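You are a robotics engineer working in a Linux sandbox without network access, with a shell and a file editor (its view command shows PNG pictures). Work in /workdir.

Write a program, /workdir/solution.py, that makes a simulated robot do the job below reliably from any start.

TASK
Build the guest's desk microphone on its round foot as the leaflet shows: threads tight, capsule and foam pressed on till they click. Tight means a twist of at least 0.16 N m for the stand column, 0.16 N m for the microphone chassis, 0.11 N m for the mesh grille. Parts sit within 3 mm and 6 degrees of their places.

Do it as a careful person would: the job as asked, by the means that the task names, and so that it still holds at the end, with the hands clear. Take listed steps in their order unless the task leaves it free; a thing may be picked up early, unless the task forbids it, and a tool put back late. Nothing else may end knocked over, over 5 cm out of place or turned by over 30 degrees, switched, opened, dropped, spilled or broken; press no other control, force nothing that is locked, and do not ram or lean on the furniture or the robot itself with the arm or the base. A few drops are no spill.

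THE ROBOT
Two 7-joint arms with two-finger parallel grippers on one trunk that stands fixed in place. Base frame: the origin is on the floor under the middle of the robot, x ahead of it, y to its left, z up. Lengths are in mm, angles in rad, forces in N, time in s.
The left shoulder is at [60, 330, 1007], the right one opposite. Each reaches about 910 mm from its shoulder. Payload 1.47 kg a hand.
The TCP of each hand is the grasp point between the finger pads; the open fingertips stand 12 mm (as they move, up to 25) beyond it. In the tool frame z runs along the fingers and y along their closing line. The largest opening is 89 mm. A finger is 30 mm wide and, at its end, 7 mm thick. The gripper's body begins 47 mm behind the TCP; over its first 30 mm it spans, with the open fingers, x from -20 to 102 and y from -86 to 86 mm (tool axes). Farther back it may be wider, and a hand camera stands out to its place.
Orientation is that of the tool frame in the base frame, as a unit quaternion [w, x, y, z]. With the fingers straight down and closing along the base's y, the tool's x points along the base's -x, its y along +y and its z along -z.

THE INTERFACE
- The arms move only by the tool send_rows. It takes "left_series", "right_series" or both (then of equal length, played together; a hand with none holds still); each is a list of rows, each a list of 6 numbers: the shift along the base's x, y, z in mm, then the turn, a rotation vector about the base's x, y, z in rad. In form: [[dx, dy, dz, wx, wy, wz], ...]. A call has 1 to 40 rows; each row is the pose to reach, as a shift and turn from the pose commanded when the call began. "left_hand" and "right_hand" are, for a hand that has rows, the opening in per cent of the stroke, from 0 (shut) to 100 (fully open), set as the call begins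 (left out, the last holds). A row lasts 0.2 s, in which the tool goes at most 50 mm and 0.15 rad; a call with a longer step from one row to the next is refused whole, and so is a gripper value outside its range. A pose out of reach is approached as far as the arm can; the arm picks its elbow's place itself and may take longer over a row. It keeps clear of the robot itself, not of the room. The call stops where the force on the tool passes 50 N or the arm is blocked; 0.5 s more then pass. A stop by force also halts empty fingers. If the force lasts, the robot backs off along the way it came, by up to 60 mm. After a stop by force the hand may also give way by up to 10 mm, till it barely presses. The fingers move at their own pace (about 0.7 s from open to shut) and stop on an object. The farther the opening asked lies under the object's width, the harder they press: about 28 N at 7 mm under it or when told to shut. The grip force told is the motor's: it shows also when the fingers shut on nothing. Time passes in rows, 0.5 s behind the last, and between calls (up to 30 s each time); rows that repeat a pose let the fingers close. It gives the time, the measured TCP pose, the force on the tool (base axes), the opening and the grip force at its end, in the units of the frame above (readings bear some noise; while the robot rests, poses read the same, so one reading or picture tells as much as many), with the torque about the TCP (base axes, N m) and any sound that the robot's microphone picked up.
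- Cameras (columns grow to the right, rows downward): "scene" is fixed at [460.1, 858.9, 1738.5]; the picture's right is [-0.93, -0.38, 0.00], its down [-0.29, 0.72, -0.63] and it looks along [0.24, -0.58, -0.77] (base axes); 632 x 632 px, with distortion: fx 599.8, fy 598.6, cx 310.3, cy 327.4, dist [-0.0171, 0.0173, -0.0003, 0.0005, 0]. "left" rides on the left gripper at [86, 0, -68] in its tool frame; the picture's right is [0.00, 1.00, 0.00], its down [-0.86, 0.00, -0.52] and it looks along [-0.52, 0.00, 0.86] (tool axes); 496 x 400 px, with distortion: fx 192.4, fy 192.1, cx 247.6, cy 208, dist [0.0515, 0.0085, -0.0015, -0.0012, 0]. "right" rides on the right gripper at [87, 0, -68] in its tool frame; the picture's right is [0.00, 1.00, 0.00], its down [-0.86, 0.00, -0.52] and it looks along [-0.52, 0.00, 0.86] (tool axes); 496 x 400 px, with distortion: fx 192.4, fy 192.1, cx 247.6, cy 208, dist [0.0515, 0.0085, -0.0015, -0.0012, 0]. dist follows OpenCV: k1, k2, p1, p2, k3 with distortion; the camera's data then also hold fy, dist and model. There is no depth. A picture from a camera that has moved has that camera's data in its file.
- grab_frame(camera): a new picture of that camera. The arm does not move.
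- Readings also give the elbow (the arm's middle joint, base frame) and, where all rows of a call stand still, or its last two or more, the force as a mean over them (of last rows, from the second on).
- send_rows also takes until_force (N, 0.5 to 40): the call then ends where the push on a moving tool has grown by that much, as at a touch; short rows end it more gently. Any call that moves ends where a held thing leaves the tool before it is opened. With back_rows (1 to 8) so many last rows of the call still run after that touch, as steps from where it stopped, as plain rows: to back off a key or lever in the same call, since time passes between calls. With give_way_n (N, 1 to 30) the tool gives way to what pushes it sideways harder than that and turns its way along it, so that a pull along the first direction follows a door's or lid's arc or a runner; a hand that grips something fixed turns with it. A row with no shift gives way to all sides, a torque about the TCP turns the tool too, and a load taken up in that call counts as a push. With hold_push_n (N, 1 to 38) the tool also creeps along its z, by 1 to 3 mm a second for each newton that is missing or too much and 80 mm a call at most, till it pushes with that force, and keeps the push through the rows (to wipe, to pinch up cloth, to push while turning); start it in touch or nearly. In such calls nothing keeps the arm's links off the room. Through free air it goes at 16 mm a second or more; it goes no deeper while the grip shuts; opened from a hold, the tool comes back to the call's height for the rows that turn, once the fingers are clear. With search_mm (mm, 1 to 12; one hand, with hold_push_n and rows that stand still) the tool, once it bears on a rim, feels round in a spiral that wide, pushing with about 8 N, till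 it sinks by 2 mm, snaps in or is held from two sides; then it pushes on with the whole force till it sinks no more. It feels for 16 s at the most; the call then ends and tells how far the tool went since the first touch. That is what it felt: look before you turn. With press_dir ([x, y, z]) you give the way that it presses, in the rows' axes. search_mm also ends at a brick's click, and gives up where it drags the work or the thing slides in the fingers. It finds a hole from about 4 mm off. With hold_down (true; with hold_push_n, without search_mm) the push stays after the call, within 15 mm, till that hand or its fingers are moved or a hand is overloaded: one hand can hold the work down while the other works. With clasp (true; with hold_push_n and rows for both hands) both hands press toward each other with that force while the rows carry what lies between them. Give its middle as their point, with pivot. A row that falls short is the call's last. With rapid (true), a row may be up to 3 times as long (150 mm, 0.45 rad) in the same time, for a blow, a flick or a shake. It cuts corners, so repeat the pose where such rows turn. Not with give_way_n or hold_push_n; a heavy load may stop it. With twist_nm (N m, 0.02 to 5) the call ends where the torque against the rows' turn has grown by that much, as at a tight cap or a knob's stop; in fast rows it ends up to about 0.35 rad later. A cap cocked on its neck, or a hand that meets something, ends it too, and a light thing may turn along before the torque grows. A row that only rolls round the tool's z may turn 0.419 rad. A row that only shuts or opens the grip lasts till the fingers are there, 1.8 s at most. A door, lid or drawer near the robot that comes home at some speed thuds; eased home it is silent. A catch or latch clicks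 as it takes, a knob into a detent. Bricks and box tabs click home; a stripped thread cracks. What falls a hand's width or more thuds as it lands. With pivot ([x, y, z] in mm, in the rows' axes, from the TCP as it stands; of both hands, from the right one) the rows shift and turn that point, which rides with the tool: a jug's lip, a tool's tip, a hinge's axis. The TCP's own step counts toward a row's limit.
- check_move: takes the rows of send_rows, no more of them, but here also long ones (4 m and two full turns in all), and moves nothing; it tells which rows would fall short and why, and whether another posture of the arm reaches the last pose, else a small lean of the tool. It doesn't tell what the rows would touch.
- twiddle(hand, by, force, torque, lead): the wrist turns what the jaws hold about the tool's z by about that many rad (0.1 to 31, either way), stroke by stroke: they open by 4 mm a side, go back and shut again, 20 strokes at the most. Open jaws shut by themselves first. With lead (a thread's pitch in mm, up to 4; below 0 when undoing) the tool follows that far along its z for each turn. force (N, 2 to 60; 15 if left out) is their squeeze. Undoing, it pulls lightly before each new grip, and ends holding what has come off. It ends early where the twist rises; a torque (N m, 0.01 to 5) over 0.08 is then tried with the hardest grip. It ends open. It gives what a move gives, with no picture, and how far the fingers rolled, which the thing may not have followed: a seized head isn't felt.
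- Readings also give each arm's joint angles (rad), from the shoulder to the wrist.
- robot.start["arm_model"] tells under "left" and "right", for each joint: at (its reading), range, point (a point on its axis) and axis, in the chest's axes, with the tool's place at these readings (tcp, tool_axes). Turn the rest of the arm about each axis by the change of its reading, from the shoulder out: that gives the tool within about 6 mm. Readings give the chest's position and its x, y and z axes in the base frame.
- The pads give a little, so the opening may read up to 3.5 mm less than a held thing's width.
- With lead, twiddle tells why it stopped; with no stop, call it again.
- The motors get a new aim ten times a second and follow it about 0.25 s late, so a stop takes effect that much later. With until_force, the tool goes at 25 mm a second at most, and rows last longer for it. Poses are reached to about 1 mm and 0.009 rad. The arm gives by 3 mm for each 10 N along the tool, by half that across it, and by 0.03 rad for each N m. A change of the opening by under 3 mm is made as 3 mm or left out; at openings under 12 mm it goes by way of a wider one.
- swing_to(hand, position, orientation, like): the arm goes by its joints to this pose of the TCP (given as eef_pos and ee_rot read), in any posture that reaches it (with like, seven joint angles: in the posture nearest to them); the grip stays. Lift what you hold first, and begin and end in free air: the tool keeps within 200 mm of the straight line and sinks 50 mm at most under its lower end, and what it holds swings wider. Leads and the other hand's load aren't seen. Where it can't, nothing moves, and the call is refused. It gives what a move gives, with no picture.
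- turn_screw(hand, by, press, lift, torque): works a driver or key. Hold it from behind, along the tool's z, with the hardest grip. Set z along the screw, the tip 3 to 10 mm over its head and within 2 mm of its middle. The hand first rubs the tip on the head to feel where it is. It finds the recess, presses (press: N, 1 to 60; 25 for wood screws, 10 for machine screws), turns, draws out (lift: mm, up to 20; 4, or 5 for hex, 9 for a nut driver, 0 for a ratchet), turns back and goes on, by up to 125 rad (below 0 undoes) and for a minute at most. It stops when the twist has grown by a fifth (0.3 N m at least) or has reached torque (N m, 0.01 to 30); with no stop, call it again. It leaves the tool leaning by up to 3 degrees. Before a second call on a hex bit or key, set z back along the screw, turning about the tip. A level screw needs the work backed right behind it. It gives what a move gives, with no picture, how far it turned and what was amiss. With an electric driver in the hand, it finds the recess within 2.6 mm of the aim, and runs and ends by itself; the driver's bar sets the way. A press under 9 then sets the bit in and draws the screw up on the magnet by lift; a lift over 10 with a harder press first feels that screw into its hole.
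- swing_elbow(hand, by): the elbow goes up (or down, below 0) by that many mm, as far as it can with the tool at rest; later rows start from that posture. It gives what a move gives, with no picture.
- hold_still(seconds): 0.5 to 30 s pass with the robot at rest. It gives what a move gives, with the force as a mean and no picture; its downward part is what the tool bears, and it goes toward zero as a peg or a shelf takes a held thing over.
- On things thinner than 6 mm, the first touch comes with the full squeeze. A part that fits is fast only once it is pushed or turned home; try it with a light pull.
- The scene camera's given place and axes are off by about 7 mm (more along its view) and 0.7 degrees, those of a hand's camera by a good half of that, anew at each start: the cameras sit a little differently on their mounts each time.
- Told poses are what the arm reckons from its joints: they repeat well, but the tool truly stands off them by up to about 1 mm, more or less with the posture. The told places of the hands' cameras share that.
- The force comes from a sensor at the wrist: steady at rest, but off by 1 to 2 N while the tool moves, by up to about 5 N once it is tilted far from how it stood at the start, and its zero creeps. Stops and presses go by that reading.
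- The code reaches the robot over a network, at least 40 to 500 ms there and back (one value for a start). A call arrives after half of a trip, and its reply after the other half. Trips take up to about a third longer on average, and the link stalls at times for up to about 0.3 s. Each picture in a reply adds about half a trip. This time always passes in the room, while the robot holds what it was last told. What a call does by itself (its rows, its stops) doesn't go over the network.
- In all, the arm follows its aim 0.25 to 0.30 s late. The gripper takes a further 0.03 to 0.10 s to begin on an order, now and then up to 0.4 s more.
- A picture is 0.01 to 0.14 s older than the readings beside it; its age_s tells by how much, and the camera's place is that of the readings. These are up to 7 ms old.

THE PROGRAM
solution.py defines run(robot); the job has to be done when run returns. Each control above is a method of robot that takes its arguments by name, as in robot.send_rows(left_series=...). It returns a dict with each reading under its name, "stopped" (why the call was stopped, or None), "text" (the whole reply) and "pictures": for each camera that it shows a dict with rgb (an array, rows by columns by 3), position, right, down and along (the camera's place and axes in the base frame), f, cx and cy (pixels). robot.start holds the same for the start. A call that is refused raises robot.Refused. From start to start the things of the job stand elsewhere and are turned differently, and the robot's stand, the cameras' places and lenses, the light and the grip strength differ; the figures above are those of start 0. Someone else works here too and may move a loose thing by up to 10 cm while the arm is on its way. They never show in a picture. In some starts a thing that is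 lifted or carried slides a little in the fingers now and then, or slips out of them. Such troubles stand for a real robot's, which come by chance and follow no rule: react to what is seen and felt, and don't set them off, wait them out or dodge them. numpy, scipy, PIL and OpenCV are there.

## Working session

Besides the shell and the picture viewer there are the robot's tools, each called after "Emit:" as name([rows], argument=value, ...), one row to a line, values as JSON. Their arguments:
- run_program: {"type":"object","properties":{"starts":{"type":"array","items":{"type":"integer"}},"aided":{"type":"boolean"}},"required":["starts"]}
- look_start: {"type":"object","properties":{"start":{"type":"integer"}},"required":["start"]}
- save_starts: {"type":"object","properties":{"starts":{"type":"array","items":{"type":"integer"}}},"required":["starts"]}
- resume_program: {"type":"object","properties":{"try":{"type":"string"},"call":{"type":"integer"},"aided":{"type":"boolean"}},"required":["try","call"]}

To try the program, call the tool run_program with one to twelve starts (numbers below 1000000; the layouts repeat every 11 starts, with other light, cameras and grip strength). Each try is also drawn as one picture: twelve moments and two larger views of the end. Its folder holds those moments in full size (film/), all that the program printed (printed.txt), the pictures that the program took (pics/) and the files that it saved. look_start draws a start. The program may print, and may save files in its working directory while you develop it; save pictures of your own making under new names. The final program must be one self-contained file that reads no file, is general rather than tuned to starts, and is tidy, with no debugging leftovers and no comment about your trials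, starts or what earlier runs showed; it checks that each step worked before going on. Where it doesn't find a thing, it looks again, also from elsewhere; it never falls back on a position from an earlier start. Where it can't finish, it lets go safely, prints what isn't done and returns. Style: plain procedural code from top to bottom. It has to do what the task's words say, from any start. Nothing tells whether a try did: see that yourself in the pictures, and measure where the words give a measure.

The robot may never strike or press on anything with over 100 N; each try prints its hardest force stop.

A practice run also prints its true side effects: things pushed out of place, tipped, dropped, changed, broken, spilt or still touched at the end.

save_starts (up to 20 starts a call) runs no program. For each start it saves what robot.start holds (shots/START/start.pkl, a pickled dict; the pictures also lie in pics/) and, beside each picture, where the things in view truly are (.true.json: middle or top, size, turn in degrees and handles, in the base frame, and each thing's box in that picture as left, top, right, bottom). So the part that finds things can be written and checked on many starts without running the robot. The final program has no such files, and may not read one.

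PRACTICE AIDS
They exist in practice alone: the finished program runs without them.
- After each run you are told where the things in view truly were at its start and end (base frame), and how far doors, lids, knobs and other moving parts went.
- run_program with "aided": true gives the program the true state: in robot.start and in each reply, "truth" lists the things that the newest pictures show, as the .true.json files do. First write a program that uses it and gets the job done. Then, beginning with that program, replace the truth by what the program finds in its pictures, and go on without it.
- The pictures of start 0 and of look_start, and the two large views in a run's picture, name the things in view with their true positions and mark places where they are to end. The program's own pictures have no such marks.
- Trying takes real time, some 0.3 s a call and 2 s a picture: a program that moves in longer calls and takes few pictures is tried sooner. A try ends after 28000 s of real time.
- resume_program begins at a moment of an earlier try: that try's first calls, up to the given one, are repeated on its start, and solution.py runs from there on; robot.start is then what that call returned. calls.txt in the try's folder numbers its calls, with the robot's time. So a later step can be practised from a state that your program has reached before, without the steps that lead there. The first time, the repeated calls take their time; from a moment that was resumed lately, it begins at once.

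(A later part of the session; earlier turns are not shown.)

Emit:
run_program(starts=[35,36,37,38], aided=true)

```text
start 35: the program ran to its end; ended at 687 s after 541 calls; force stops 0; side effects: none; picture: runs/021_start35/film.png
truly, at the start (base frame, mm): damper ring middle [534.0, 164.0, 759.0], turned -85.0 degrees; logo cube middle [516.0, 373.0, 772.0], turned -85.0 degrees; shock mount middle [614.0, 341.0, 775.0], turned -85.0 degrees; preamp board middle [524.0, -373.0, 781.0], turned -94.0 degrees; body sleeve middle [530.0, -274.0, 786.0], turned -94.0 degrees; pop screen middle [649.0, 166.0, 868.0], turned -85.0 degrees; stand column middle [525.0, 269.0, 795.0], turned -85.0 degrees; microphone chassis middle [538.0, -174.0, 798.0], turned -94.0 degrees; microphone capsule middle [638.0, -182.0, 769.0], turned -94.0 degrees; mesh grille middle [630.0, -281.0, 779.0], turned -94.0 degrees; foam windscreen middle [622.0, -381.0, 781.0], turned -94.0 degrees; microphone parts tray middle [580.0, -277.0, 758.0], turned -94.0 degrees; stand parts tray middle [579.0, 278.0, 762.0], turned -85.0 degrees; host boom swivel middle [764.0, -187.0, 847.0], turned to -0.0 degrees (shut 0.0, open 40.0); binder clip middle [760.0, -290.0, 758.0], turned -70.0 degrees; guest boom swivel middle [754.0, 171.0, 847.0], turned to -0.0 degrees (shut 0.0, open 40.0)
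truly, at the end (base frame, mm): damper ring middle [621.0, 0.0, 775.0], turned -83.0 degrees; logo cube middle [516.0, 373.0, 772.0], turned -85.0 degrees; shock mount middle [621.0, 0.0, 863.0], turned -108.0 degrees; preamp board middle [524.0, -373.0, 781.0], turned -94.0 degrees; body sleeve middle [621.0, 1.0, 902.0], turned -97.0 degrees; pop screen middle [649.0, 167.0, 868.0], turned -85.0 degrees; stand column middle [621.0, 0.0, 821.0], turned -130.0 degrees; microphone chassis middle [621.0, 0.0, 894.0], turned -116.0 degrees; microphone capsule middle [638.0, -182.0, 769.0], turned -94.0 degrees; mesh grille middle [621.0, 0.0, 959.0], turned -15.0 degrees; foam windscreen middle [622.0, -381.0, 781.0], turned -94.0 degrees; round stand foot middle [621.0, 0.0, 772.0], turned -91.0 degrees; guest boom swivel middle [754.0, 171.0, 847.0], turned to -0.0 degrees (shut 0.0, open 40.0); host boom swivel middle [764.0, -187.0, 847.0], turned to -0.0 degrees (shut 0.0, open 40.0); stand parts tray middle [579.0, 278.0, 762.0], turned -85.0 degrees; index card middle [780.0, 0.0, 750.0], its own corners [[739.0, 61.0, 750.0], [745.0, -66.0, 750.0], [821.0, -62.0, 750.0], [815.0, 65.0, 750.0]], 100% lying open
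truly, parts that move: host boom swivel turns from 0 (shut) to 40 (open) degrees: -0 at the start, -0 to -0 on the way, -0 at the end; guest boom swivel turns from 0 (shut) to 40 (open) degrees: -0 at the start, -0 to -0 on the way, -0 at the end; dial turns from 0 (shut) to 355 (open) degrees: 0 at the start, 0 to 0 on the way, 0 at the end; guest fader slides from 0 (shut) to 60 (open) mm: 60 at the start, 60 to 60 on the way, 60 at the end; guest mute button slides from 0 (shut) to 2 (open) mm: -0 at the start, -0 to -0 on the way, -0 at the end
The microphone is built.

start 36: the program ran to its end; ended at 411 s after 297 calls; force stops 0; side effects: none; picture: runs/021_start36/film.png
truly, at the start (base frame, mm): damper ring middle [576.0, 193.0, 759.0], turned -94.0 degrees; logo cube middle [592.0, 402.0, 772.0], turned -94.0 degrees; shock mount middle [684.0, 355.0, 775.0], turned -94.0 degrees; preamp board middle [579.0, -397.0, 781.0], turned -84.0 degrees; body sleeve middle [566.0, -298.0, 786.0], turned -84.0 degrees; pop screen middle [690.0, 177.0, 868.0], turned -94.0 degrees; stand column middle [584.0, 298.0, 795.0], turned -94.0 degrees; microphone chassis middle [556.0, -198.0, 798.0], turned -84.0 degrees; microphone capsule middle [655.0, -188.0, 769.0], turned -84.0 degrees; mesh grille middle [666.0, -287.0, 779.0], turned -84.0 degrees; foam windscreen middle [676.0, -386.0, 781.0], turned -84.0 degrees; music fader middle [580.0, -735.0, 788.0], slid to 0.0 (shut 0.0, open 60.0); stand parts tray middle [639.0, 298.0, 762.0], turned -94.0 degrees; guest fader middle [640.0, -635.0, 788.0], slid to 60.0 (shut 0.0, open 60.0); round stand foot middle [670.0, 0.0, 772.0], turned -90.0 degrees; host fader middle [640.0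, -685.0, 788.0], slid to 60.0 (shut 0.0, open 60.0)
truly, at the end (base frame, mm): damper ring middle [576.0, 193.0, 759.0], turned -94.0 degrees; logo cube middle [592.0, 402.0, 772.0], turned -94.0 degrees; shock mount middle [684.0, 355.0, 775.0], turned -94.0 degrees; preamp board middle [579.0, -397.0, 781.0], turned -84.0 degrees; body sleeve middle [566.0, -298.0, 786.0], turned -84.0 degrees; pop screen middle [690.0, 177.0, 868.0], turned -94.0 degrees; stand column middle [617.0, 0.0, 821.0], turned -34.0 degrees; microphone chassis middle [617.0, 0.0, 894.0], turned -73.0 degrees; microphone capsule middle [655.0, -188.0, 769.0], turned -84.0 degrees; mesh grille middle [666.0, -287.0, 779.0], turned -84.0 degrees; foam windscreen middle [676.0, -386.0, 781.0], turned -84.0 degrees; round stand foot middle [617.0, 0.0, 772.0], turned -91.0 degrees; guest boom swivel middle [804.0, 171.0, 847.0], turned to -0.0 degrees (shut 0.0, open 40.0); host boom swivel middle [814.0, -187.0, 847.0], turned to -0.0 degrees (shut 0.0, open 40.0); index card middle [830.0, 0.0, 750.0], its own corners [[789.0, 61.0, 750.0], [795.0, -65.0, 750.0], [871.0, -61.0, 750.0], [865.0, 65.0, 750.0]], 100% lying open; stand parts tray middle [639.0, 298.0, 762.0], turned -94.0 degrees
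truly, parts that move: music fader slides from 0 (shut) to 60 (open) mm: 0 at the start, 0 to 0 on the way, 0 at the end; guest fader slides from 0 (shut) to 60 (open) mm: 60 at the start, 60 to 60 on the way, 60 at the end; host fader slides from 0 (shut) to 60 (open) mm: 60 at the start, 60 to 60 on the way, 60 at the end; dial turns from 0 (shut) to 355 (open) degrees: 0 at the start, 0 to 0 on the way, 0 at the end; guest boom swivel turns from 0 (shut) to 40 (open) degrees: -0 at the start, -0 to -0 on the way, -0 at the end; guest mute button slides from 0 (shut) to 2 (open) mm: -0 at the start, -0 to -0 on the way, -0 at the end; host boom swivel turns from 0 (shut) to 40 (open) degrees: -0 at the start, -0 to -0 on the way, -0 at the end; guest gain knob turns from 0 (shut) to 270 (open) degrees: 135 at the start, 135 to 135 on the way, 135 at the end
The microphone is built.

start 37: the program ran to its end; ended at 780 s after 539 calls; force stops 0; side effects: none; picture: runs/021_start37/film.png
truly, at the start (base frame, mm): damper ring middle [635.0, 113.0, 759.0], turned -89.0 degrees; logo cube middle [633.0, 323.0, 772.0], turned -89.0 degrees; shock mount middle [728.0, 284.0, 775.0], turned -89.0 degrees; preamp board middle [611.0, -454.0, 781.0], turned -88.0 degrees; body sleeve middle [606.0, -354.0, 786.0], turned -88.0 degrees; pop screen middle [750.0, 107.0, 868.0], turned -89.0 degrees; stand column middle [634.0, 218.0, 795.0], turned -89.0 degrees; microphone chassis middle [603.0, -254.0, 798.0], turned -88.0 degrees; microphone capsule middle [703.0, -251.0, 769.0], turned -88.0 degrees; mesh grille middle [706.0, -351.0, 779.0], turned -88.0 degrees; foam windscreen middle [709.0, -451.0, 781.0], turned -88.0 degrees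; stand parts tray middle [689.0, 224.0, 762.0], turned -89.0 degrees; round stand foot middle [720.0, -50.0, 772.0], turned -90.0 degrees
truly, at the end (base frame, mm): damper ring middle [627.0, -48.0, 775.0], turned -34.0 degrees; logo cube middle [633.0, 323.0, 772.0], turned -89.0 degrees; shock mount middle [628.0, -48.0, 863.0], turned -104.0 degrees; body sleeve middle [627.0, -47.0, 902.0], turned -94.0 degrees; pop screen middle [750.0, 108.0, 868.0], turned -89.0 degrees; stand column middle [628.0, -47.0, 821.0], turned -137.0 degrees; microphone chassis middle [628.0, -47.0, 894.0], turned -113.0 degrees; microphone capsule middle [703.0, -251.0, 769.0], turned -88.0 degrees; mesh grille middle [628.0, -47.0, 959.0], turned -104.0 degrees; round stand foot middle [628.0, -47.0, 772.0], turned -90.0 degrees; guest boom swivel middle [854.0, 121.0, 847.0], turned to -0.0 degrees (shut 0.0, open 40.0); host boom swivel middle [864.0, -237.0, 847.0], turned to -0.0 degrees (shut 0.0, open 40.0); index card middle [880.0, -50.0, 750.0], its own corners [[839.0, 11.0, 750.0], [845.0, -116.0, 750.0], [921.0, -112.0, 750.0], [915.0, 15.0, 750.0]], 100% lying open; stand parts tray middle [689.0, 224.0, 762.0], turned -89.0 degrees; microphone parts tray middle [656.0, -352.0, 758.0], turned -88.0 degrees; dial middle [730.0, 580.0, 798.0], turned to 0.0 degrees (shut 0.0, open 355.0)
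truly, parts that move: dial turns from 0 (shut) to 355 (open) degrees: 0 at the start, 0 to 0 on the way, 0 at the end; host boom swivel turns from 0 (shut) to 40 (open) degrees: -0 at the start, -0 to -0 on the way, -0 at the end; guest boom swivel turns from 0 (shut) to 40 (open) degrees: -0 at the start, -0 to -0 on the way, -0 at the end; guest fader slides from 0 (shut) to 60 (open) mm: 60 at the start, 60 to 60 on the way, 60 at the end
The microphone is built.

start 38: the program ran to its end; ended at 382 s after 289 calls; force stops 0; side effects: none; picture: runs/021_start38/film.png
truly, at the start (base frame, mm): damper ring middle [614.0, 232.0, 759.0], turned -88.0 degrees; logo cube middle [607.0, 442.0, 772.0], turned -88.0 degrees; shock mount middle [703.0, 405.0, 775.0], turned -88.0 degrees; preamp board middle [634.0, -333.0, 781.0], turned -93.0 degrees; body sleeve middle [638.0, -233.0, 786.0], turned -93.0 degrees; pop screen middle [729.0, 229.0, 868.0], turned -88.0 degrees; stand column middle [610.0, 337.0, 795.0], turned -88.0 degrees; microphone chassis middle [643.0, -134.0, 798.0], turned -93.0 degrees; microphone capsule middle [743.0, -139.0, 769.0], turned -93.0 degrees; mesh grille middle [738.0, -239.0, 779.0], turned -93.0 degrees; foam windscreen middle [732.0, -339.0, 781.0], turned -93.0 degrees; music fader middle [630.0, -685.0, 788.0], slid to 0.0 (shut 0.0, open 60.0); host fader middle [690.0, -635.0, 788.0], slid to 60.0 (shut 0.0, open 60.0); guest fader middle [690.0, -585.0, 788.0], slid to 60.0 (shut 0.0, open 60.0); host mute button middle [722.0, -635.0, 783.0], slid to -0.0 (shut 0.0, open 2.0); jingle button middle [722.0, -685.0, 783.0], slid to -0.0 (shut 0.0, open 2.0)
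truly, at the end (base frame, mm): damper ring middle [614.0, 232.0, 759.0], turned -88.0 degrees; logo cube middle [607.0, 442.0, 772.0], turned -88.0 degrees; shock mount middle [703.0, 405.0, 775.0], turned -88.0 degrees; body sleeve middle [638.0, -233.0, 786.0], turned -93.0 degrees; pop screen middle [729.0, 229.0, 868.0], turned -88.0 degrees; stand column middle [592.0, 44.0, 821.0], turned -24.0 degrees; microphone chassis middle [592.0, 44.0, 894.0], turned -74.0 degrees; microphone capsule middle [743.0, -139.0, 769.0], turned -93.0 degrees; mesh grille middle [738.0, -239.0, 779.0], turned -93.0 degrees; round stand foot middle [592.0, 44.0, 772.0], turned -91.0 degrees; guest boom swivel middle [854.0, 221.0, 847.0], turned to -0.0 degrees (shut 0.0, open 40.0); stand parts tray middle [665.0, 344.0, 762.0], turned -88.0 degrees; host boom swivel middle [864.0, -137.0, 847.0], turned to -0.0 degrees (shut 0.0, open 40.0); index card middle [880.0, 50.0, 750.0], its own corners [[839.0, 111.0, 750.0], [845.0, -15.0, 750.0], [921.0, -11.0, 750.0], [915.0, 115.0, 750.0]], 100% lying open; microphone parts tray middle [688.0, -236.0, 758.0], turned -93.0 degrees; binder clip middle [860.0, -240.0, 758.0], turned -70.0 degrees
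truly, parts that move: music fader slides from 0 (shut) to 60 (open) mm: 0 at the start, 0 to 0 on the way, 0 at the end; host fader slides from 0 (shut) to 60 (open) mm: 60 at the start, 60 to 60 on the way, 60 at the end; guest fader slides from 0 (shut) to 60 (open) mm: 60 at the start, 60 to 60 on the way, 60 at the end; host mute button slides from 0 (shut) to 2 (open) mm: -0 at the start, -0 to -0 on the way, -0 at the end; jingle button slides from 0 (shut) to 2 (open) mm: -0 at the start, -0 to -0 on the way, -0 at the end; guest mute button slides from 0 (shut) to 2 (open) mm: -0 at the start, -0 to -0 on the way, -0 at the end; guest boom swivel turns from 0 (shut) to 40 (open) degrees: -0 at the start, -0 to -0 on the way, -0 at the end; host boom swivel turns from 0 (shut) to 40 (open) degrees: -0 at the start, -0 to -0 on the way, -0 at the end
The microphone is built.
```

```bash
cd /workdir; for d in runs/021*; do echo == $d; grep -E "NOTE|Error" $d/log.txt | cut -c12-; done
```

```text
== runs/021_start35
NOTE 1 {'push': 0}
NOTE column 1 -33:1 -31:3 -29:3 -28:2 -26:3 -24:2(0,0) -22:3 -20:2 -19:2 -17:2 -16:2 -14:3(0,0) -12:2 -10:3 -9:2 -7:2 -5:2 -3:3(0,0) -2:3 0:3 2:2 3:2 5:2 7:3(0,0) 8:1 11:3 12:3 14:3 15:2 17:4(0,0) 19:3 20:3 22:3 24:3 26:5 27:7(0,1) 29:10 31:11 32:15 33:13 34:19 34:18(0,1) 34:22 34:25 34:28 34:33
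NOTE column -1 34:-16 34:-21 34:-23 32:-19 30:-11 29:-8(0,1) 27:-16 25:-11 24:-11 22:-6 20:-5 18:-5(0,0) 17:-3 15:-3 13:-3 12:-3 10:-3 8:-3(0,0) 6:-1 5:-3 3:-3 1:-2 -1:-2 -2:-2(0,0)
NOTE column 1 -1:3 1:3 3:3 4:3 6:2 8:3(0,0) 9:4 11:3 13:-2 14:4 17:4 18:5(0,0) 20:4 22:5 23:6 25:9 27:12 28:19(0,1) 30:18 31:26 32:26 32:30
NOTE chassis 1 -31:2 -29:1 -28:2 -26:2 -24:2 -22:3(0,0) -21:2 -19:3 -18:3 -16:3 -14:3 -12:2(0,0) -11:3 -9:2 -7:2 -5:4 -5:2 -4:3(2,2) -3:3 -2:4 -1:4 0:3 2:5 2:5(6,6) 4:5 6:8 6:8 7:8 8:8 10:15(9,11) 10:12 11:14 12:14 14:15 15:18 15:19(14,16) 16:15 18:25 18:28 20:32 21:31 21:38(16,19) 23:41 24:52 25:51
NOTE chassis -1 25:-8 25:-27 25:-36 24:-41 23:-37 21:-32(15,18) 19:-30 18:-27 16:-19 14:-15 12:-15 10:-13(15,17) 9:-10 8:-9 6:-7 5:-5 3:-7 1:-7(14,16) -1:-5 -3:-5 -4:-3 -6:-3 -8:-3 -9:-3(14,15)
NOTE chassis 1 -8:1 -6:2 -5:4 -3:5 -1:5 0:4(14,16) 2:6 3:6 5:8 7:8 8:10 10:17(14,16) 12:14 13:19 15:18 15:21 17:25 18:26(15,18) 20:28 21:31 23:36 24:40 24:46 25:49(16,20) 27:51
NOTE grille 1 -33:1 -31:2 -30:3 -28:2 -26:2 -24:3(0,0) -23:1 -21:2 -19:2 -18:2 -16:2 -14:2(0,0) -12:2 -10:3 -9:2 -7:2 -5:4 -4:5(0,0) -2:7 0:9 2:11 3:13 5:13 7:13(0,0) 8:17 10:19 12:20 13:21 14:22 16:27(1,1) 17:28 19:28 21:36 22:35 23:40 24:31(2,3) 26:44 27:44 28:48 30:54
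NOTE grille -1 30:-23 29:-37 30:-31 30:-24 29:-23 29:-24(2,3) 29:-37 28:-45 27:-43 26:-40 25:-38 24:-35(-1,0) 22:-31 20:-28 20:-28 18:-23 16:-23 14:-20(-2,-3) 14:-18 12:-16 10:-15 8:-14 7:-13 5:-11(-3,-4)
NOTE grille 1 6:13 8:15 10:17 11:19 13:20 15:22(-3,-3) 16:26 18:27 18:27 20:28 21:39 23:38(-2,-1) 24:39 25:43 26:48 27:47 28:45 30:50(0,1) 30:50
== runs/021_start36
NOTE 0 {'push': 0}
NOTE column 1 -31:2 -30:2 -28:2 -26:4 -25:5 -23:6(0,0) -21:9 -19:9 -18:11 -16:12 -14:13 -13:15(0,0) -11:15 -9:18 -8:19 -6:19 -4:21 -3:22(0,0) -1:21 0:23 0:27 0:23 0:26 0:20(0,0) 0:25 0:27 0:26 0:28
NOTE column -1 0:-17 -1:-21 -3:-23 -5:-20 -6:-21 -8:-21(0,0) -10:-19 -12:-18 -13:-16 -15:-12 -17:-12 -18:-11(0,0) -20:-11 -22:-8 -24:-7 -25:-5 -27:-4 -29:-3(0,0) -31:-3 -32:-4 -34:-3 -36:-3 -37:-3 -39:-4(0,0)
NOTE column 1 -38:2 -36:2 -34:2 -33:1 -31:2 -29:2(0,0) -28:2 -26:3 -24:5 -22:-1 -21:7 -19:9(0,0) -18:10 -16:0 -14:13 -13:14 -11:16 -9:18(0,0) -7:19 -6:20 -4:21 -2:21 -1:22 0:28(0,0) 0:34
NOTE chassis 1 -32:3 -30:3 -28:2 -27:3 -25:4 -23:6(0,0) -21:7 -20:9 -18:11 -17:12 -15:13 -13:12(0,0) -11:17 -10:18 -8:19 -7:20 -5:21 -3:21(0,0) -2:21 -1:21 -1:41 -1:61
NOTE chassis -1 0:-1 0:-23 -2:-22 -3:-23 -5:-21 -6:-23(0,0) -7:-21 -9:-20 -11:-18 -12:-17 -14:-16 -16:-14(-1,0) -18:-13 -19:-11 -21:-10 -23:-8 -25:-7 -26:-6(-1,0) -28:-3 -30:-4 -32:-3 -33:-4 -35:-4 -37:-2(-1,0)
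NOTE chassis 1 -36:1 -35:1 -33:1 -31:2 -30:1 -28:4(0,0) -26:5 -24:6 -23:7 -21:8 -19:11 -18:11(0,0) -16:11 -14:13 -13:15 -11:17 -9:19 -7:20(0,0) -6:21 -5:20 -3:21 -2:21 -1:48 -1:66(1,0)
== runs/021_start37
NOTE 1 {'push': 6}
NOTE column 1 -32:3 -31:3 -29:3 -27:3 -25:2 -24:3(0,0) -22:2 -20:3 -19:4 -17:3 -15:2 -14:3(0,0) -12:3 -10:1 -8:3 -6:3 -5:4 -3:3(0,0) -1:4 0:3 2:3 4:3 5:3 7:4(0,0) 9:4 11:4 13:3 14:4 16:4 18:4(0,0) 19:4 21:5 23:5 24:6 26:5 28:5(0,0) 30:7 31:8 33:11 34:14 36:25 36:16(0,1) 37:24 37:23 37:24 38:28 38:27
NOTE column -1 37:-20 35:-16 34:-20 32:-11 30:-5 28:-7(0,0) 27:-6 25:-3 23:-3 21:-3 20:-2 18:-3(0,0) 16:-2 15:-1 13:-2 11:-3 9:-1 8:-1(0,0) 6:-2 4:-1 2:-2 1:0 -1:-1 -3:-1(0,0)
NOTE column 1 -1:4 1:5 2:4 4:3 6:3 7:4(0,0) 9:5 11:4 12:3 14:5 16:4 18:4(0,0) 19:4 21:4 23:4 24:4 26:8 28:11(0,0) 29:10 31:12 33:14 34:19 36:24 37:28(0,1) 37:30
NOTE chassis 1 -31:3 -29:4 -27:4 -26:5 -24:3 -22:3(0,0) -20:3 -19:4 -17:3 -15:4 -14:5 -12:4(0,0) -10:3 -9:4 -7:5 -5:4 -4:5 -4:5(2,1) -3:6 -1:6 -1:6 1:8 3:11 4:11(5,5) 4:11 6:10 6:12 8:12 9:10 11:12(8,9) 11:16 12:16 14:21 15:21 16:33 17:28(11,12) 18:28 19:34 21:40 21:43 23:44 24:53(12,15)
NOTE chassis -1 24:-20 24:-28 23:-40 22:-36 21:-37 19:-31(11,13) 17:-26 15:-22 14:-16 12:-20 11:-18 9:-10(10,11) 7:-12 5:-7 4:-6 2:-6 0:-4 -2:-3(10,10) -3:-3 -5:-3 -6:-2 -9:-2 -10:-1 -12:0(10,9)
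NOTE chassis 1 -10:4 -9:5 -7:5 -5:5 -4:8 -2:8(10,10) -1:8 1:8 3:12 5:13 6:12 8:15(10,11) 9:17 11:18 13:22 14:24 16:35 17:28(10,12) 18:28 19:37 21:42 22:38 23:42 24:47(12,15) 25:55
NOTE grille 1 -33:2 -31:2 -30:3 -28:3 -26:3 -24:4(0,0) -23:3 -21:3 -19:3 -17:3 -16:3 -14:3(0,0) -12:3 -10:3 -9:3 -7:2 -6:3 -4:7(0,0) -2:8 0:10 1:8 3:12 5:15 6:15(0,1) 7:17 9:18 10:20 12:23 14:23 16:26(1,2) 17:28 19:31 20:32 21:36 22:38 24:38(2,3) 25:46 25:44 26:39 26:38 26:34 26:30(4,6) 26:30 27:32 27:32 26:36 27:35 27:39(5,7) 27:45 27:53
NOTE grille -1 28:-39 27:-39 25:-41 24:-36 22:-30 21:-27(4,5) 20:-26 18:-21 17:-25 15:-18 14:-19 12:-15(2,4) 11:-16 9:-16 7:-12 6:-11 5:-9 3:-8(1,2) 1:-7 -1:-7 -2:-4 -4:-3 -6:-1 -7:-1(1,2)
NOTE grille 1 -6:2 -4:4 -3:6 -1:6 1:10 2:12(1,2) 4:13 5:15 7:16 9:19 11:19 12:21(1,3) 13:25 15:27 16:31 18:30 19:36 21:36(2,4) 22:43 23:44 25:46 26:49 27:48
== runs/021_start38
NOTE 0 {'push': 6}
NOTE column 1 -33:2 -31:3 -29:4 -28:5 -26:5 -24:7(0,0) -22:8 -21:10 -19:11 -18:13 -16:13 -15:13(0,0) -13:16 -11:16 -10:18 -9:20 -7:21 -5:22(0,0) -3:22 -2:22 0:19 0:26 0:27 0:33(0,0)
NOTE column -1 -1:-22 -2:-20 -4:-21 -5:-22 -7:-19 -9:-18(0,0) -11:-17 -13:-16 -14:-15 -16:-12 -18:-10 -19:-11(0,0) -21:-9 -23:-8 -25:-6 -26:-4 -28:-2 -30:-1(0,0) -32:-1 -33:-2 -35:-2 -37:-1 -38:-2 -40:-2(0,0)
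NOTE column 1 -39:3 -37:3 -35:3 -34:2 -32:2 -30:3(0,0) -28:3 -27:4 -25:6 -23:7 -22:8 -20:9(0,0) -18:11 -17:13 -15:14 -13:14 -12:16 -10:19(0,0) -8:21 -7:20 -5:23 -3:22 -1:22 0:24(0,0) 0:39
NOTE chassis 1 -32:0 -30:0 -29:0 -27:1 -25:3 -23:5(0,0) -22:6 -20:7 -18:9 -16:10 -15:12 -13:13(0,0) -12:14 -10:16 -8:18 -6:18 -5:20 -3:20(0,0) -1:20 1:21 1:52 1:66
NOTE chassis -1 1:-1 -1:-24 -2:-18 -3:-24 -4:-24 -5:-24(-1,0) -7:-23 -8:-22 -10:-19 -12:-18 -14:-17 -15:-16(-1,0) -17:-14 -19:-13 -21:-11 -22:-11 -24:-9 -26:-6(-1,0) -28:-5 -29:-5 -31:-4 -33:-4 -35:-5 -36:-5(-1,0)
NOTE chassis 1 -35:-1 -33:0 -31:0 -30:0 -28:1 -26:2(-1,0) -24:3 -23:4 -21:5 -19:7 -18:9 -16:10(-1,0) -14:12 -13:14 -11:15 -10:16 -8:18 -6:18(-1,0) -5:19 -4:20 -2:20 0:20 1:49 1:70(0,0)
```

```bash
cd /workdir; cat mk.sh; wc -l src/*
```

```text
cd /workdir; if [ "$1" = d ]; then cat src/m.py src/v.py src/f.py src/s.py src/d.py > solution.py; else cat src/m.py src/v.py src/f.py src/s.py > solution.py; fi; python3 -c "import solution"; rm -rf __pycache__; wc -l solution.py
   69 src/d.py
  141 src/f.py
  276 src/m.py
  533 src/s.py
  196 src/v.py
   99 src/x1.py
 1314 total
```

```bash
cd /workdir; cat src/m.py
```

```text
"""Builds the guest's desk microphone on its round foot.

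Lengths are in mm and angles in rad. A hand's pose is (x, y, z, yaw, pitch). A thing's place is
(axes, origin), with the origin in the middle of its underside.
"""
import re

import cv2
import numpy as np
from scipy.spatial.transform import Rotation

SIDE = {'left': 1, 'right': -1}
SHOULDER = {hand: np.array([60., 330. * side, 1007.]) for hand, side in SIDE.items()}
DESK, TRAY, FOOT_TOP = 750., 754., 770.
UP = np.array([0., 0., 1.])

# The parts in the leaflet's order. 'grip' is the TCP's height over the part's underside, 'held' and 'clear' are
# the openings on the part and off it. The underside meets the work at 'mouth', is known to have gone in below
# 'entered', comes to rest at 'touch' and ends at 'seat'.
COLUMNS = 'hand radius height grip held clear mouth entered touch seat'.split()
PART = {name: dict(zip(COLUMNS, row)) for name, row in dict(
    ring=('left', 21, 10, 25, 40, 62, 795, 783, 770, 770),
    column=('left', 12, 82, 58, 24, 50, 795, 789, 784, 780),
    cube=('left', 37, 36, 44, 52, 76, 862, 792, 780, 780),
    mount=('left', 50, 42, 49, 36, 14, 862, 852, 842, 842),
    chassis=('right', 24, 88, 76, 39, 62, 862, 857.5, 853, 850),
    board=('right', 17, 54, 64, 2.3, 26, 938, 920, 905, 876),
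    sleeve=('right', 24, 64, 61, 48, 70, 938, 873, 870, 870),
    capsule=('right', 18, 30, 42, 31.5, 56, 941, 935.5, 933, 932),
    grille=('right', 24, 50, 38, 47.5, 70, 962, 940.5, 937, 934),
    foam=('right', 30, 54, 41, 56, 82, 984, 955, 940, 940),
    screen=('left', 38, 228, 215, 9, 17, 792, 778, 770, 770)).items()}

state = {}


class Trouble(Exception):
    """A step did not go as it should."""


# Shapes

def turned(vector):
    return cv2.Rodrigues(np.asarray(vector, float))[0]


def wrap(angle, period=2 * np.pi):
    return (angle + period / 2) % period - period / 2


def drum(radius, bottom, top, bore=0., top_radius=None, at=(0, 0, 0), turn=(0, 0, 0)):
    return dict(radii=(radius, top_radius or radius), bore=bore, low=np.array([-1e3, -1e3, bottom]),
                high=np.array([1e3, 1e3, top]), at=np.array(at, float), turn=turned(turn))


def block(low, high, yaw=0.):
    return dict(low=np.minimum(low, high) * 1., high=np.maximum(low, high) * 1., at=np.zeros(3), turn=turned((0, 0, yaw)))


QUARTERS = np.arange(4) * np.pi / 2
CORDS = [block((21, 19 * side, 35.5), (41, 22 * side, 38.5), a + .448 * side) for a in QUARTERS for side in (1, -1)]
SHAPE = dict(
    tray=[block((-160, -110, 0), (160, 110, 8))],
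    foot=[drum(78, 0, 16), drum(78, 16, 20, top_radius=73.2), drum(4.3, 20, 44.5), block((53, -10.4, 20), (67.2, 10.4, 39.5))],
    ring=[drum(20.8, 0, 10, bore=5.3)],
    column=[drum(11.4, 0, 62.7), drum(4, 62.7, 81.7)],
    cube=[block((-26, -26, 0), (26, 26, 36)), drum(12.8, 0, 36)],
    mount=[drum(50, 30, 42, bore=46.3), drum(28.5, 33.5, 41, bore=26), drum(13.4, 0, 9), *CORDS,
           *[block((13.4, -3.8, 0), (50, 3.8, 3), a) for a in QUARTERS + np.pi / 4],
           *[block((47, -3.8, 3), (50, 3.8, 30), a) for a in QUARTERS + np.pi / 4]],
    chassis=[drum(24, 0, 20), drum(20.7, 20, 26), *[block((13.6, -5.5, 26), (19.3, 5.5, 85), a) for a in (0, np.pi)]],
    board=[block((-15.5, -1, 0), (15.5, 1, 54))],
    sleeve=[drum(24, 0, 63.5, bore=21)],
    capsule=[drum(18.2, 6, 14.3), drum(15.8, 14.3, 29)],
    grille=[drum(23.7, 0, 7), drum(23.3, 7, 45.3), drum(23.3, 45.3, 49.5, top_radius=21)],
    foam=[drum(29.2, 0, 46.5)],
    screen=[block((-3, -6, 0), (3, 6, 22)), drum(7, 22, 46), drum(3, 46, 152),
            drum(38, -4.5, 4.5, at=(0, 0, 190), turn=(0, np.pi / 2, 0))])


def standing(x, y, yaw=0., level=TRAY):
    return turned((0, 0, yaw)), np.array([x, y, level], float)


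def shifted(place, shift=(0, 0, 0), turn=(0, 0, 0)):
    """A place moved and turned in its own axes."""
    return place[0] @ turned(turn), place[1] + place[0] @ shift


def heading(place):
    return np.arctan2(place[0][1, 0], place[0][0, 0])


def seat(name):
    """Where a part belongs."""
    return shifted(state['foot'], (60 * (name == 'screen'), 0, PART[name]['seat'] - DESK), state['spin'].get(name, 0) * UP)


def things(*skipped):
    """The shapes and places of what is known to stand on the desk."""
    places = {'foot': state['foot'], **state['loose'], **{name: seat(name) for name in state['built']}}
    return [(SHAPE[name], place) for name, place in places.items() if place and name not in skipped]


def distance(solids, place, points):
    """How near the nearest of the points comes to a thing."""
    gaps = []
    for solid in solids:
        local = ((points - place[1]) @ place[0] - solid['at']) @ solid['turn']
        beyond = np.maximum(solid['low'] - local, local - solid['high'])
        if 'radii' in solid:
            beyond[..., 0] = np.hypot(local[..., 0], local[..., 1]) - max(solid['radii'])
        gaps.append((beyond.clip(0) ** 2).sum(-1))
    return np.sqrt(np.min(gaps, 0))


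# Moving

def tool_axes(yaw, pitch=0.):
    """Fingers down, the camera toward yaw, the fingers swung toward the camera's side by pitch."""
    c, s, cp, sp = np.cos(yaw), np.sin(yaw), np.cos(pitch), np.sin(pitch)
    return np.array([[c * cp, s, c * sp], [s * cp, -c, s * sp], [sp, 0, -cp]])


def tcp(hand):
    return np.array(state['reply'][hand + '_eef_pos'], float)


def axes(hand):
    return Rotation.from_quat(np.roll(state['reply'][hand + '_ee_rot'], -1)).as_matrix()


def width(hand):
    return state['reply'][hand + '_grip_width']


def fingertip(opening):
    """How far the fingertips stand beyond the TCP."""
    return np.interp(opening, [0, 30, 48, 59, 75, 89], [24.5, 24, 22.8, 21, 17, 12])


def outward(hand, spot):
    return np.arctan2(spot[1] - SHOULDER[hand][1], spot[0] - SHOULDER[hand][0])


def pose(hand):
    spot, turn = tcp(hand), axes(hand)
    ahead = outward(hand, spot)
    yaw = ahead + wrap(np.arctan2(turn[0, 1], -turn[1, 1]) - ahead)
    return np.r_[spot, yaw, np.arctan2(turn[2, 0], -turn[2, 2])]


def moved(goal, shift):
    return np.r_[goal[:3] + shift, goal[3:]]


def reachable(hand, goal, stretch=637., twist=2.65):
    along = tool_axes(*goal[3:])[:, 2]
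    wrist = np.asarray(goal[:3]) - 247 * along - SHOULDER[hand]
    axial = wrist @ along
    return (np.hypot(axial, np.linalg.norm(wrist - axial * along) - 76) < stretch
            and abs(goal[3] - outward(hand, goal)) < twist)


def send(hand, rows, opening=None, **options):
    """Sends rows; a stop that was not asked for is a trouble."""
    asked = bool(options)
    if opening is not None:
        options[hand + '_hand'] = float(np.clip(opening / .89, 0, 100))
    options[hand + '_series'] = np.asarray(rows, float).tolist()
    reply = state['reply'] = state['robot'].send_rows(**options)
    for sound in re.findall('snap|click|pop', ' '.join(re.findall('heard:.*', reply['text']))):
        state['clicked'] = sound != 'pop'
    if 'left the tool' in (reply['stopped'] or ''):
        if state['held']:
            state['held'] = None
            raise Trouble('it slipped out of the fingers')
    elif reply['stopped'] and not asked:
        raise Trouble(reply['stopped'])
    if 'out of reach' in reply['text']:
        raise Trouble('the arm fell short of its goal')
    return reply


def between(start, goals, step, turn):
    poses = []
    for goal in np.atleast_2d(np.asarray(goals, float)):
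        change = goal - start
        count = int(np.ceil(max(1e-3, np.linalg.norm(change[:3]) / step, np.linalg.norm(change[3:]) / turn)))
        poses += [start + change * (k + 1) / count for k in range(count)]
        start = goal
    return poses


def move(hand, goals, opening=None, step=40., **options):
    """Goes through the poses in straight lines, and tells whether it was stopped."""
    poses = between(pose(hand), goals, step, .135)
    for first in range(0, len(poses), 38):
        rows = [np.zeros(6)]
        for goal in between(pose(hand), poses[first:first + 38], 48, .14)[:40]:
            turn = Rotation.from_matrix(tool_axes(*goal[3:]) @ axes(hand).T).as_rotvec()
            if np.linalg.norm(turn - rows[-1][3:]) > np.pi:
                turn *= 1 - 2 * np.pi / np.linalg.norm(turn)
            rows.append(np.r_[goal[:3] - tcp(hand), turn])
        if send(hand, rows[1:], opening, **options)['stopped']:
            return True
    return False


def nudge(hand, shift, step=15., **options):
    """Shifts the commanded pose, and tells whether it was stopped."""
    count = int(np.linalg.norm(shift) // step) + 1
    return bool(send(hand, np.outer(np.arange(1, count + 1) / count, np.r_[shift, 0, 0, 0]), **options)['stopped'])


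def grip(hand, opening):
    send(hand, [np.zeros(6)], opening)


def roll(hand, angle, sink=0., step=.39, **options):
    """Turns the upright hand about its own axis, anticlockwise seen from above, and tells whether it was stopped."""
    count = int(abs(angle) // step) + 1
    return bool(send(hand, np.outer(np.arange(1, count + 1) / count, [0, 0, -sink, 0, 0, angle]), **options)['stopped'])


def hand_spheres(opening):
    """The hand as spheres in its own axes: x, y, z, radius."""
    spheres = [(60, 0, -85, 18), (95, 0, -82, 19), (-42, 0, -100, 20), (0, 0, -190, 42), (0, 0, -240, 45)]
    for side in (1, -1):
        spheres += [(x, side * (opening / 2 + 5), z, 7) for x in (-9, 9) for z in (17, 2, -13)]
        spheres += [(0, side * (opening / 2 + 18), -30, 15), (0, side * (38 + .42 * opening), -58, 16),
                    (0, side * 20, -68, 24), (0, side * 24, -100, 30), (0, side * 16, -145, 38)]
    return np.array(spheres, float)


def clearance(poses, spheres, *skipped):
    """The least gap, over these poses, to the known things and to all that stands behind the trays."""
    centres = np.array([p[:3] + spheres[:, :3] @ tool_axes(*p[3:]).T for p in poses])
    behind = np.hypot((state['far'] - centres[..., 0]).clip(0), (centres[..., 2] - 930).clip(0))
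    gaps = [behind] + [distance(solids, place, centres) for solids, place in things(*skipped)]
    return (np.min(gaps, 0) - spheres[:, 3]).min()


def route(hand, goal, spheres):
    """The shortest of some simple ways to a pose that keeps clear of the things; else the clearest."""
    start, ways = pose(hand), []
    for level in [start[2], start[2] + 30, *np.arange(goal[2], 1080, 30)]:
        first, last = np.r_[start[:2], level, start[3:]], np.r_[goal[:2], level, goal[3:]]
        ways += [[last], [first, last]]
        for lane in min(start[0], goal[0]) - np.array([0, 50, 100, 160]):
            ways.append([first, np.r_[lane, first[1:]], np.r_[lane, last[1:]], last])
            ways.append([np.r_[lane, first[1:]], np.r_[lane, last[1:]], last])
    ways = [[b for a, b in zip([start] + way, way + [goal]) if np.abs(a - b).max() > .01] or [goal] for way in ways]
    ways = [way for way in ways if all(reachable(hand, p, 645, 2.9) for p in way[:-1])] + [[goal]]
    ways.sort(key=lambda way: len(between(start, way, 10, .035)))
    wanted = min(20., clearance([start, goal], spheres) - 1)
    gaps = []
    for way in ways:
        gaps.append(clearance(between(start, way, 15, .14), spheres))
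        if gaps[-1] >= wanted:
            break
    return ways[np.argmax(gaps)]


def travel(hand, goal, opening=None):
    """Goes to a pose, round the things in the way."""
    spheres = hand_spheres(max(opening or 0, width(hand)))
    if state['held'] and state['held']['hand'] == hand:
        part, (turn, origin) = PART[state['held']['name']], state['held']['place']
        rim = [(part['radius'] * np.cos(a), part['radius'] * np.sin(a), z) for a in np.arange(12) * np.pi / 6 for z in (0, part['height'])]
        spheres = np.r_[spheres, np.c_[rim @ turn.T + origin, np.full(24, 2)]]
    move(hand, route(hand, np.asarray(goal, float), spheres), opening, 25 if state['held'] else 40)


def withdraw(hand):
    travel(hand, [430, 330 * SIDE[hand], 1000, 0, .2])
```

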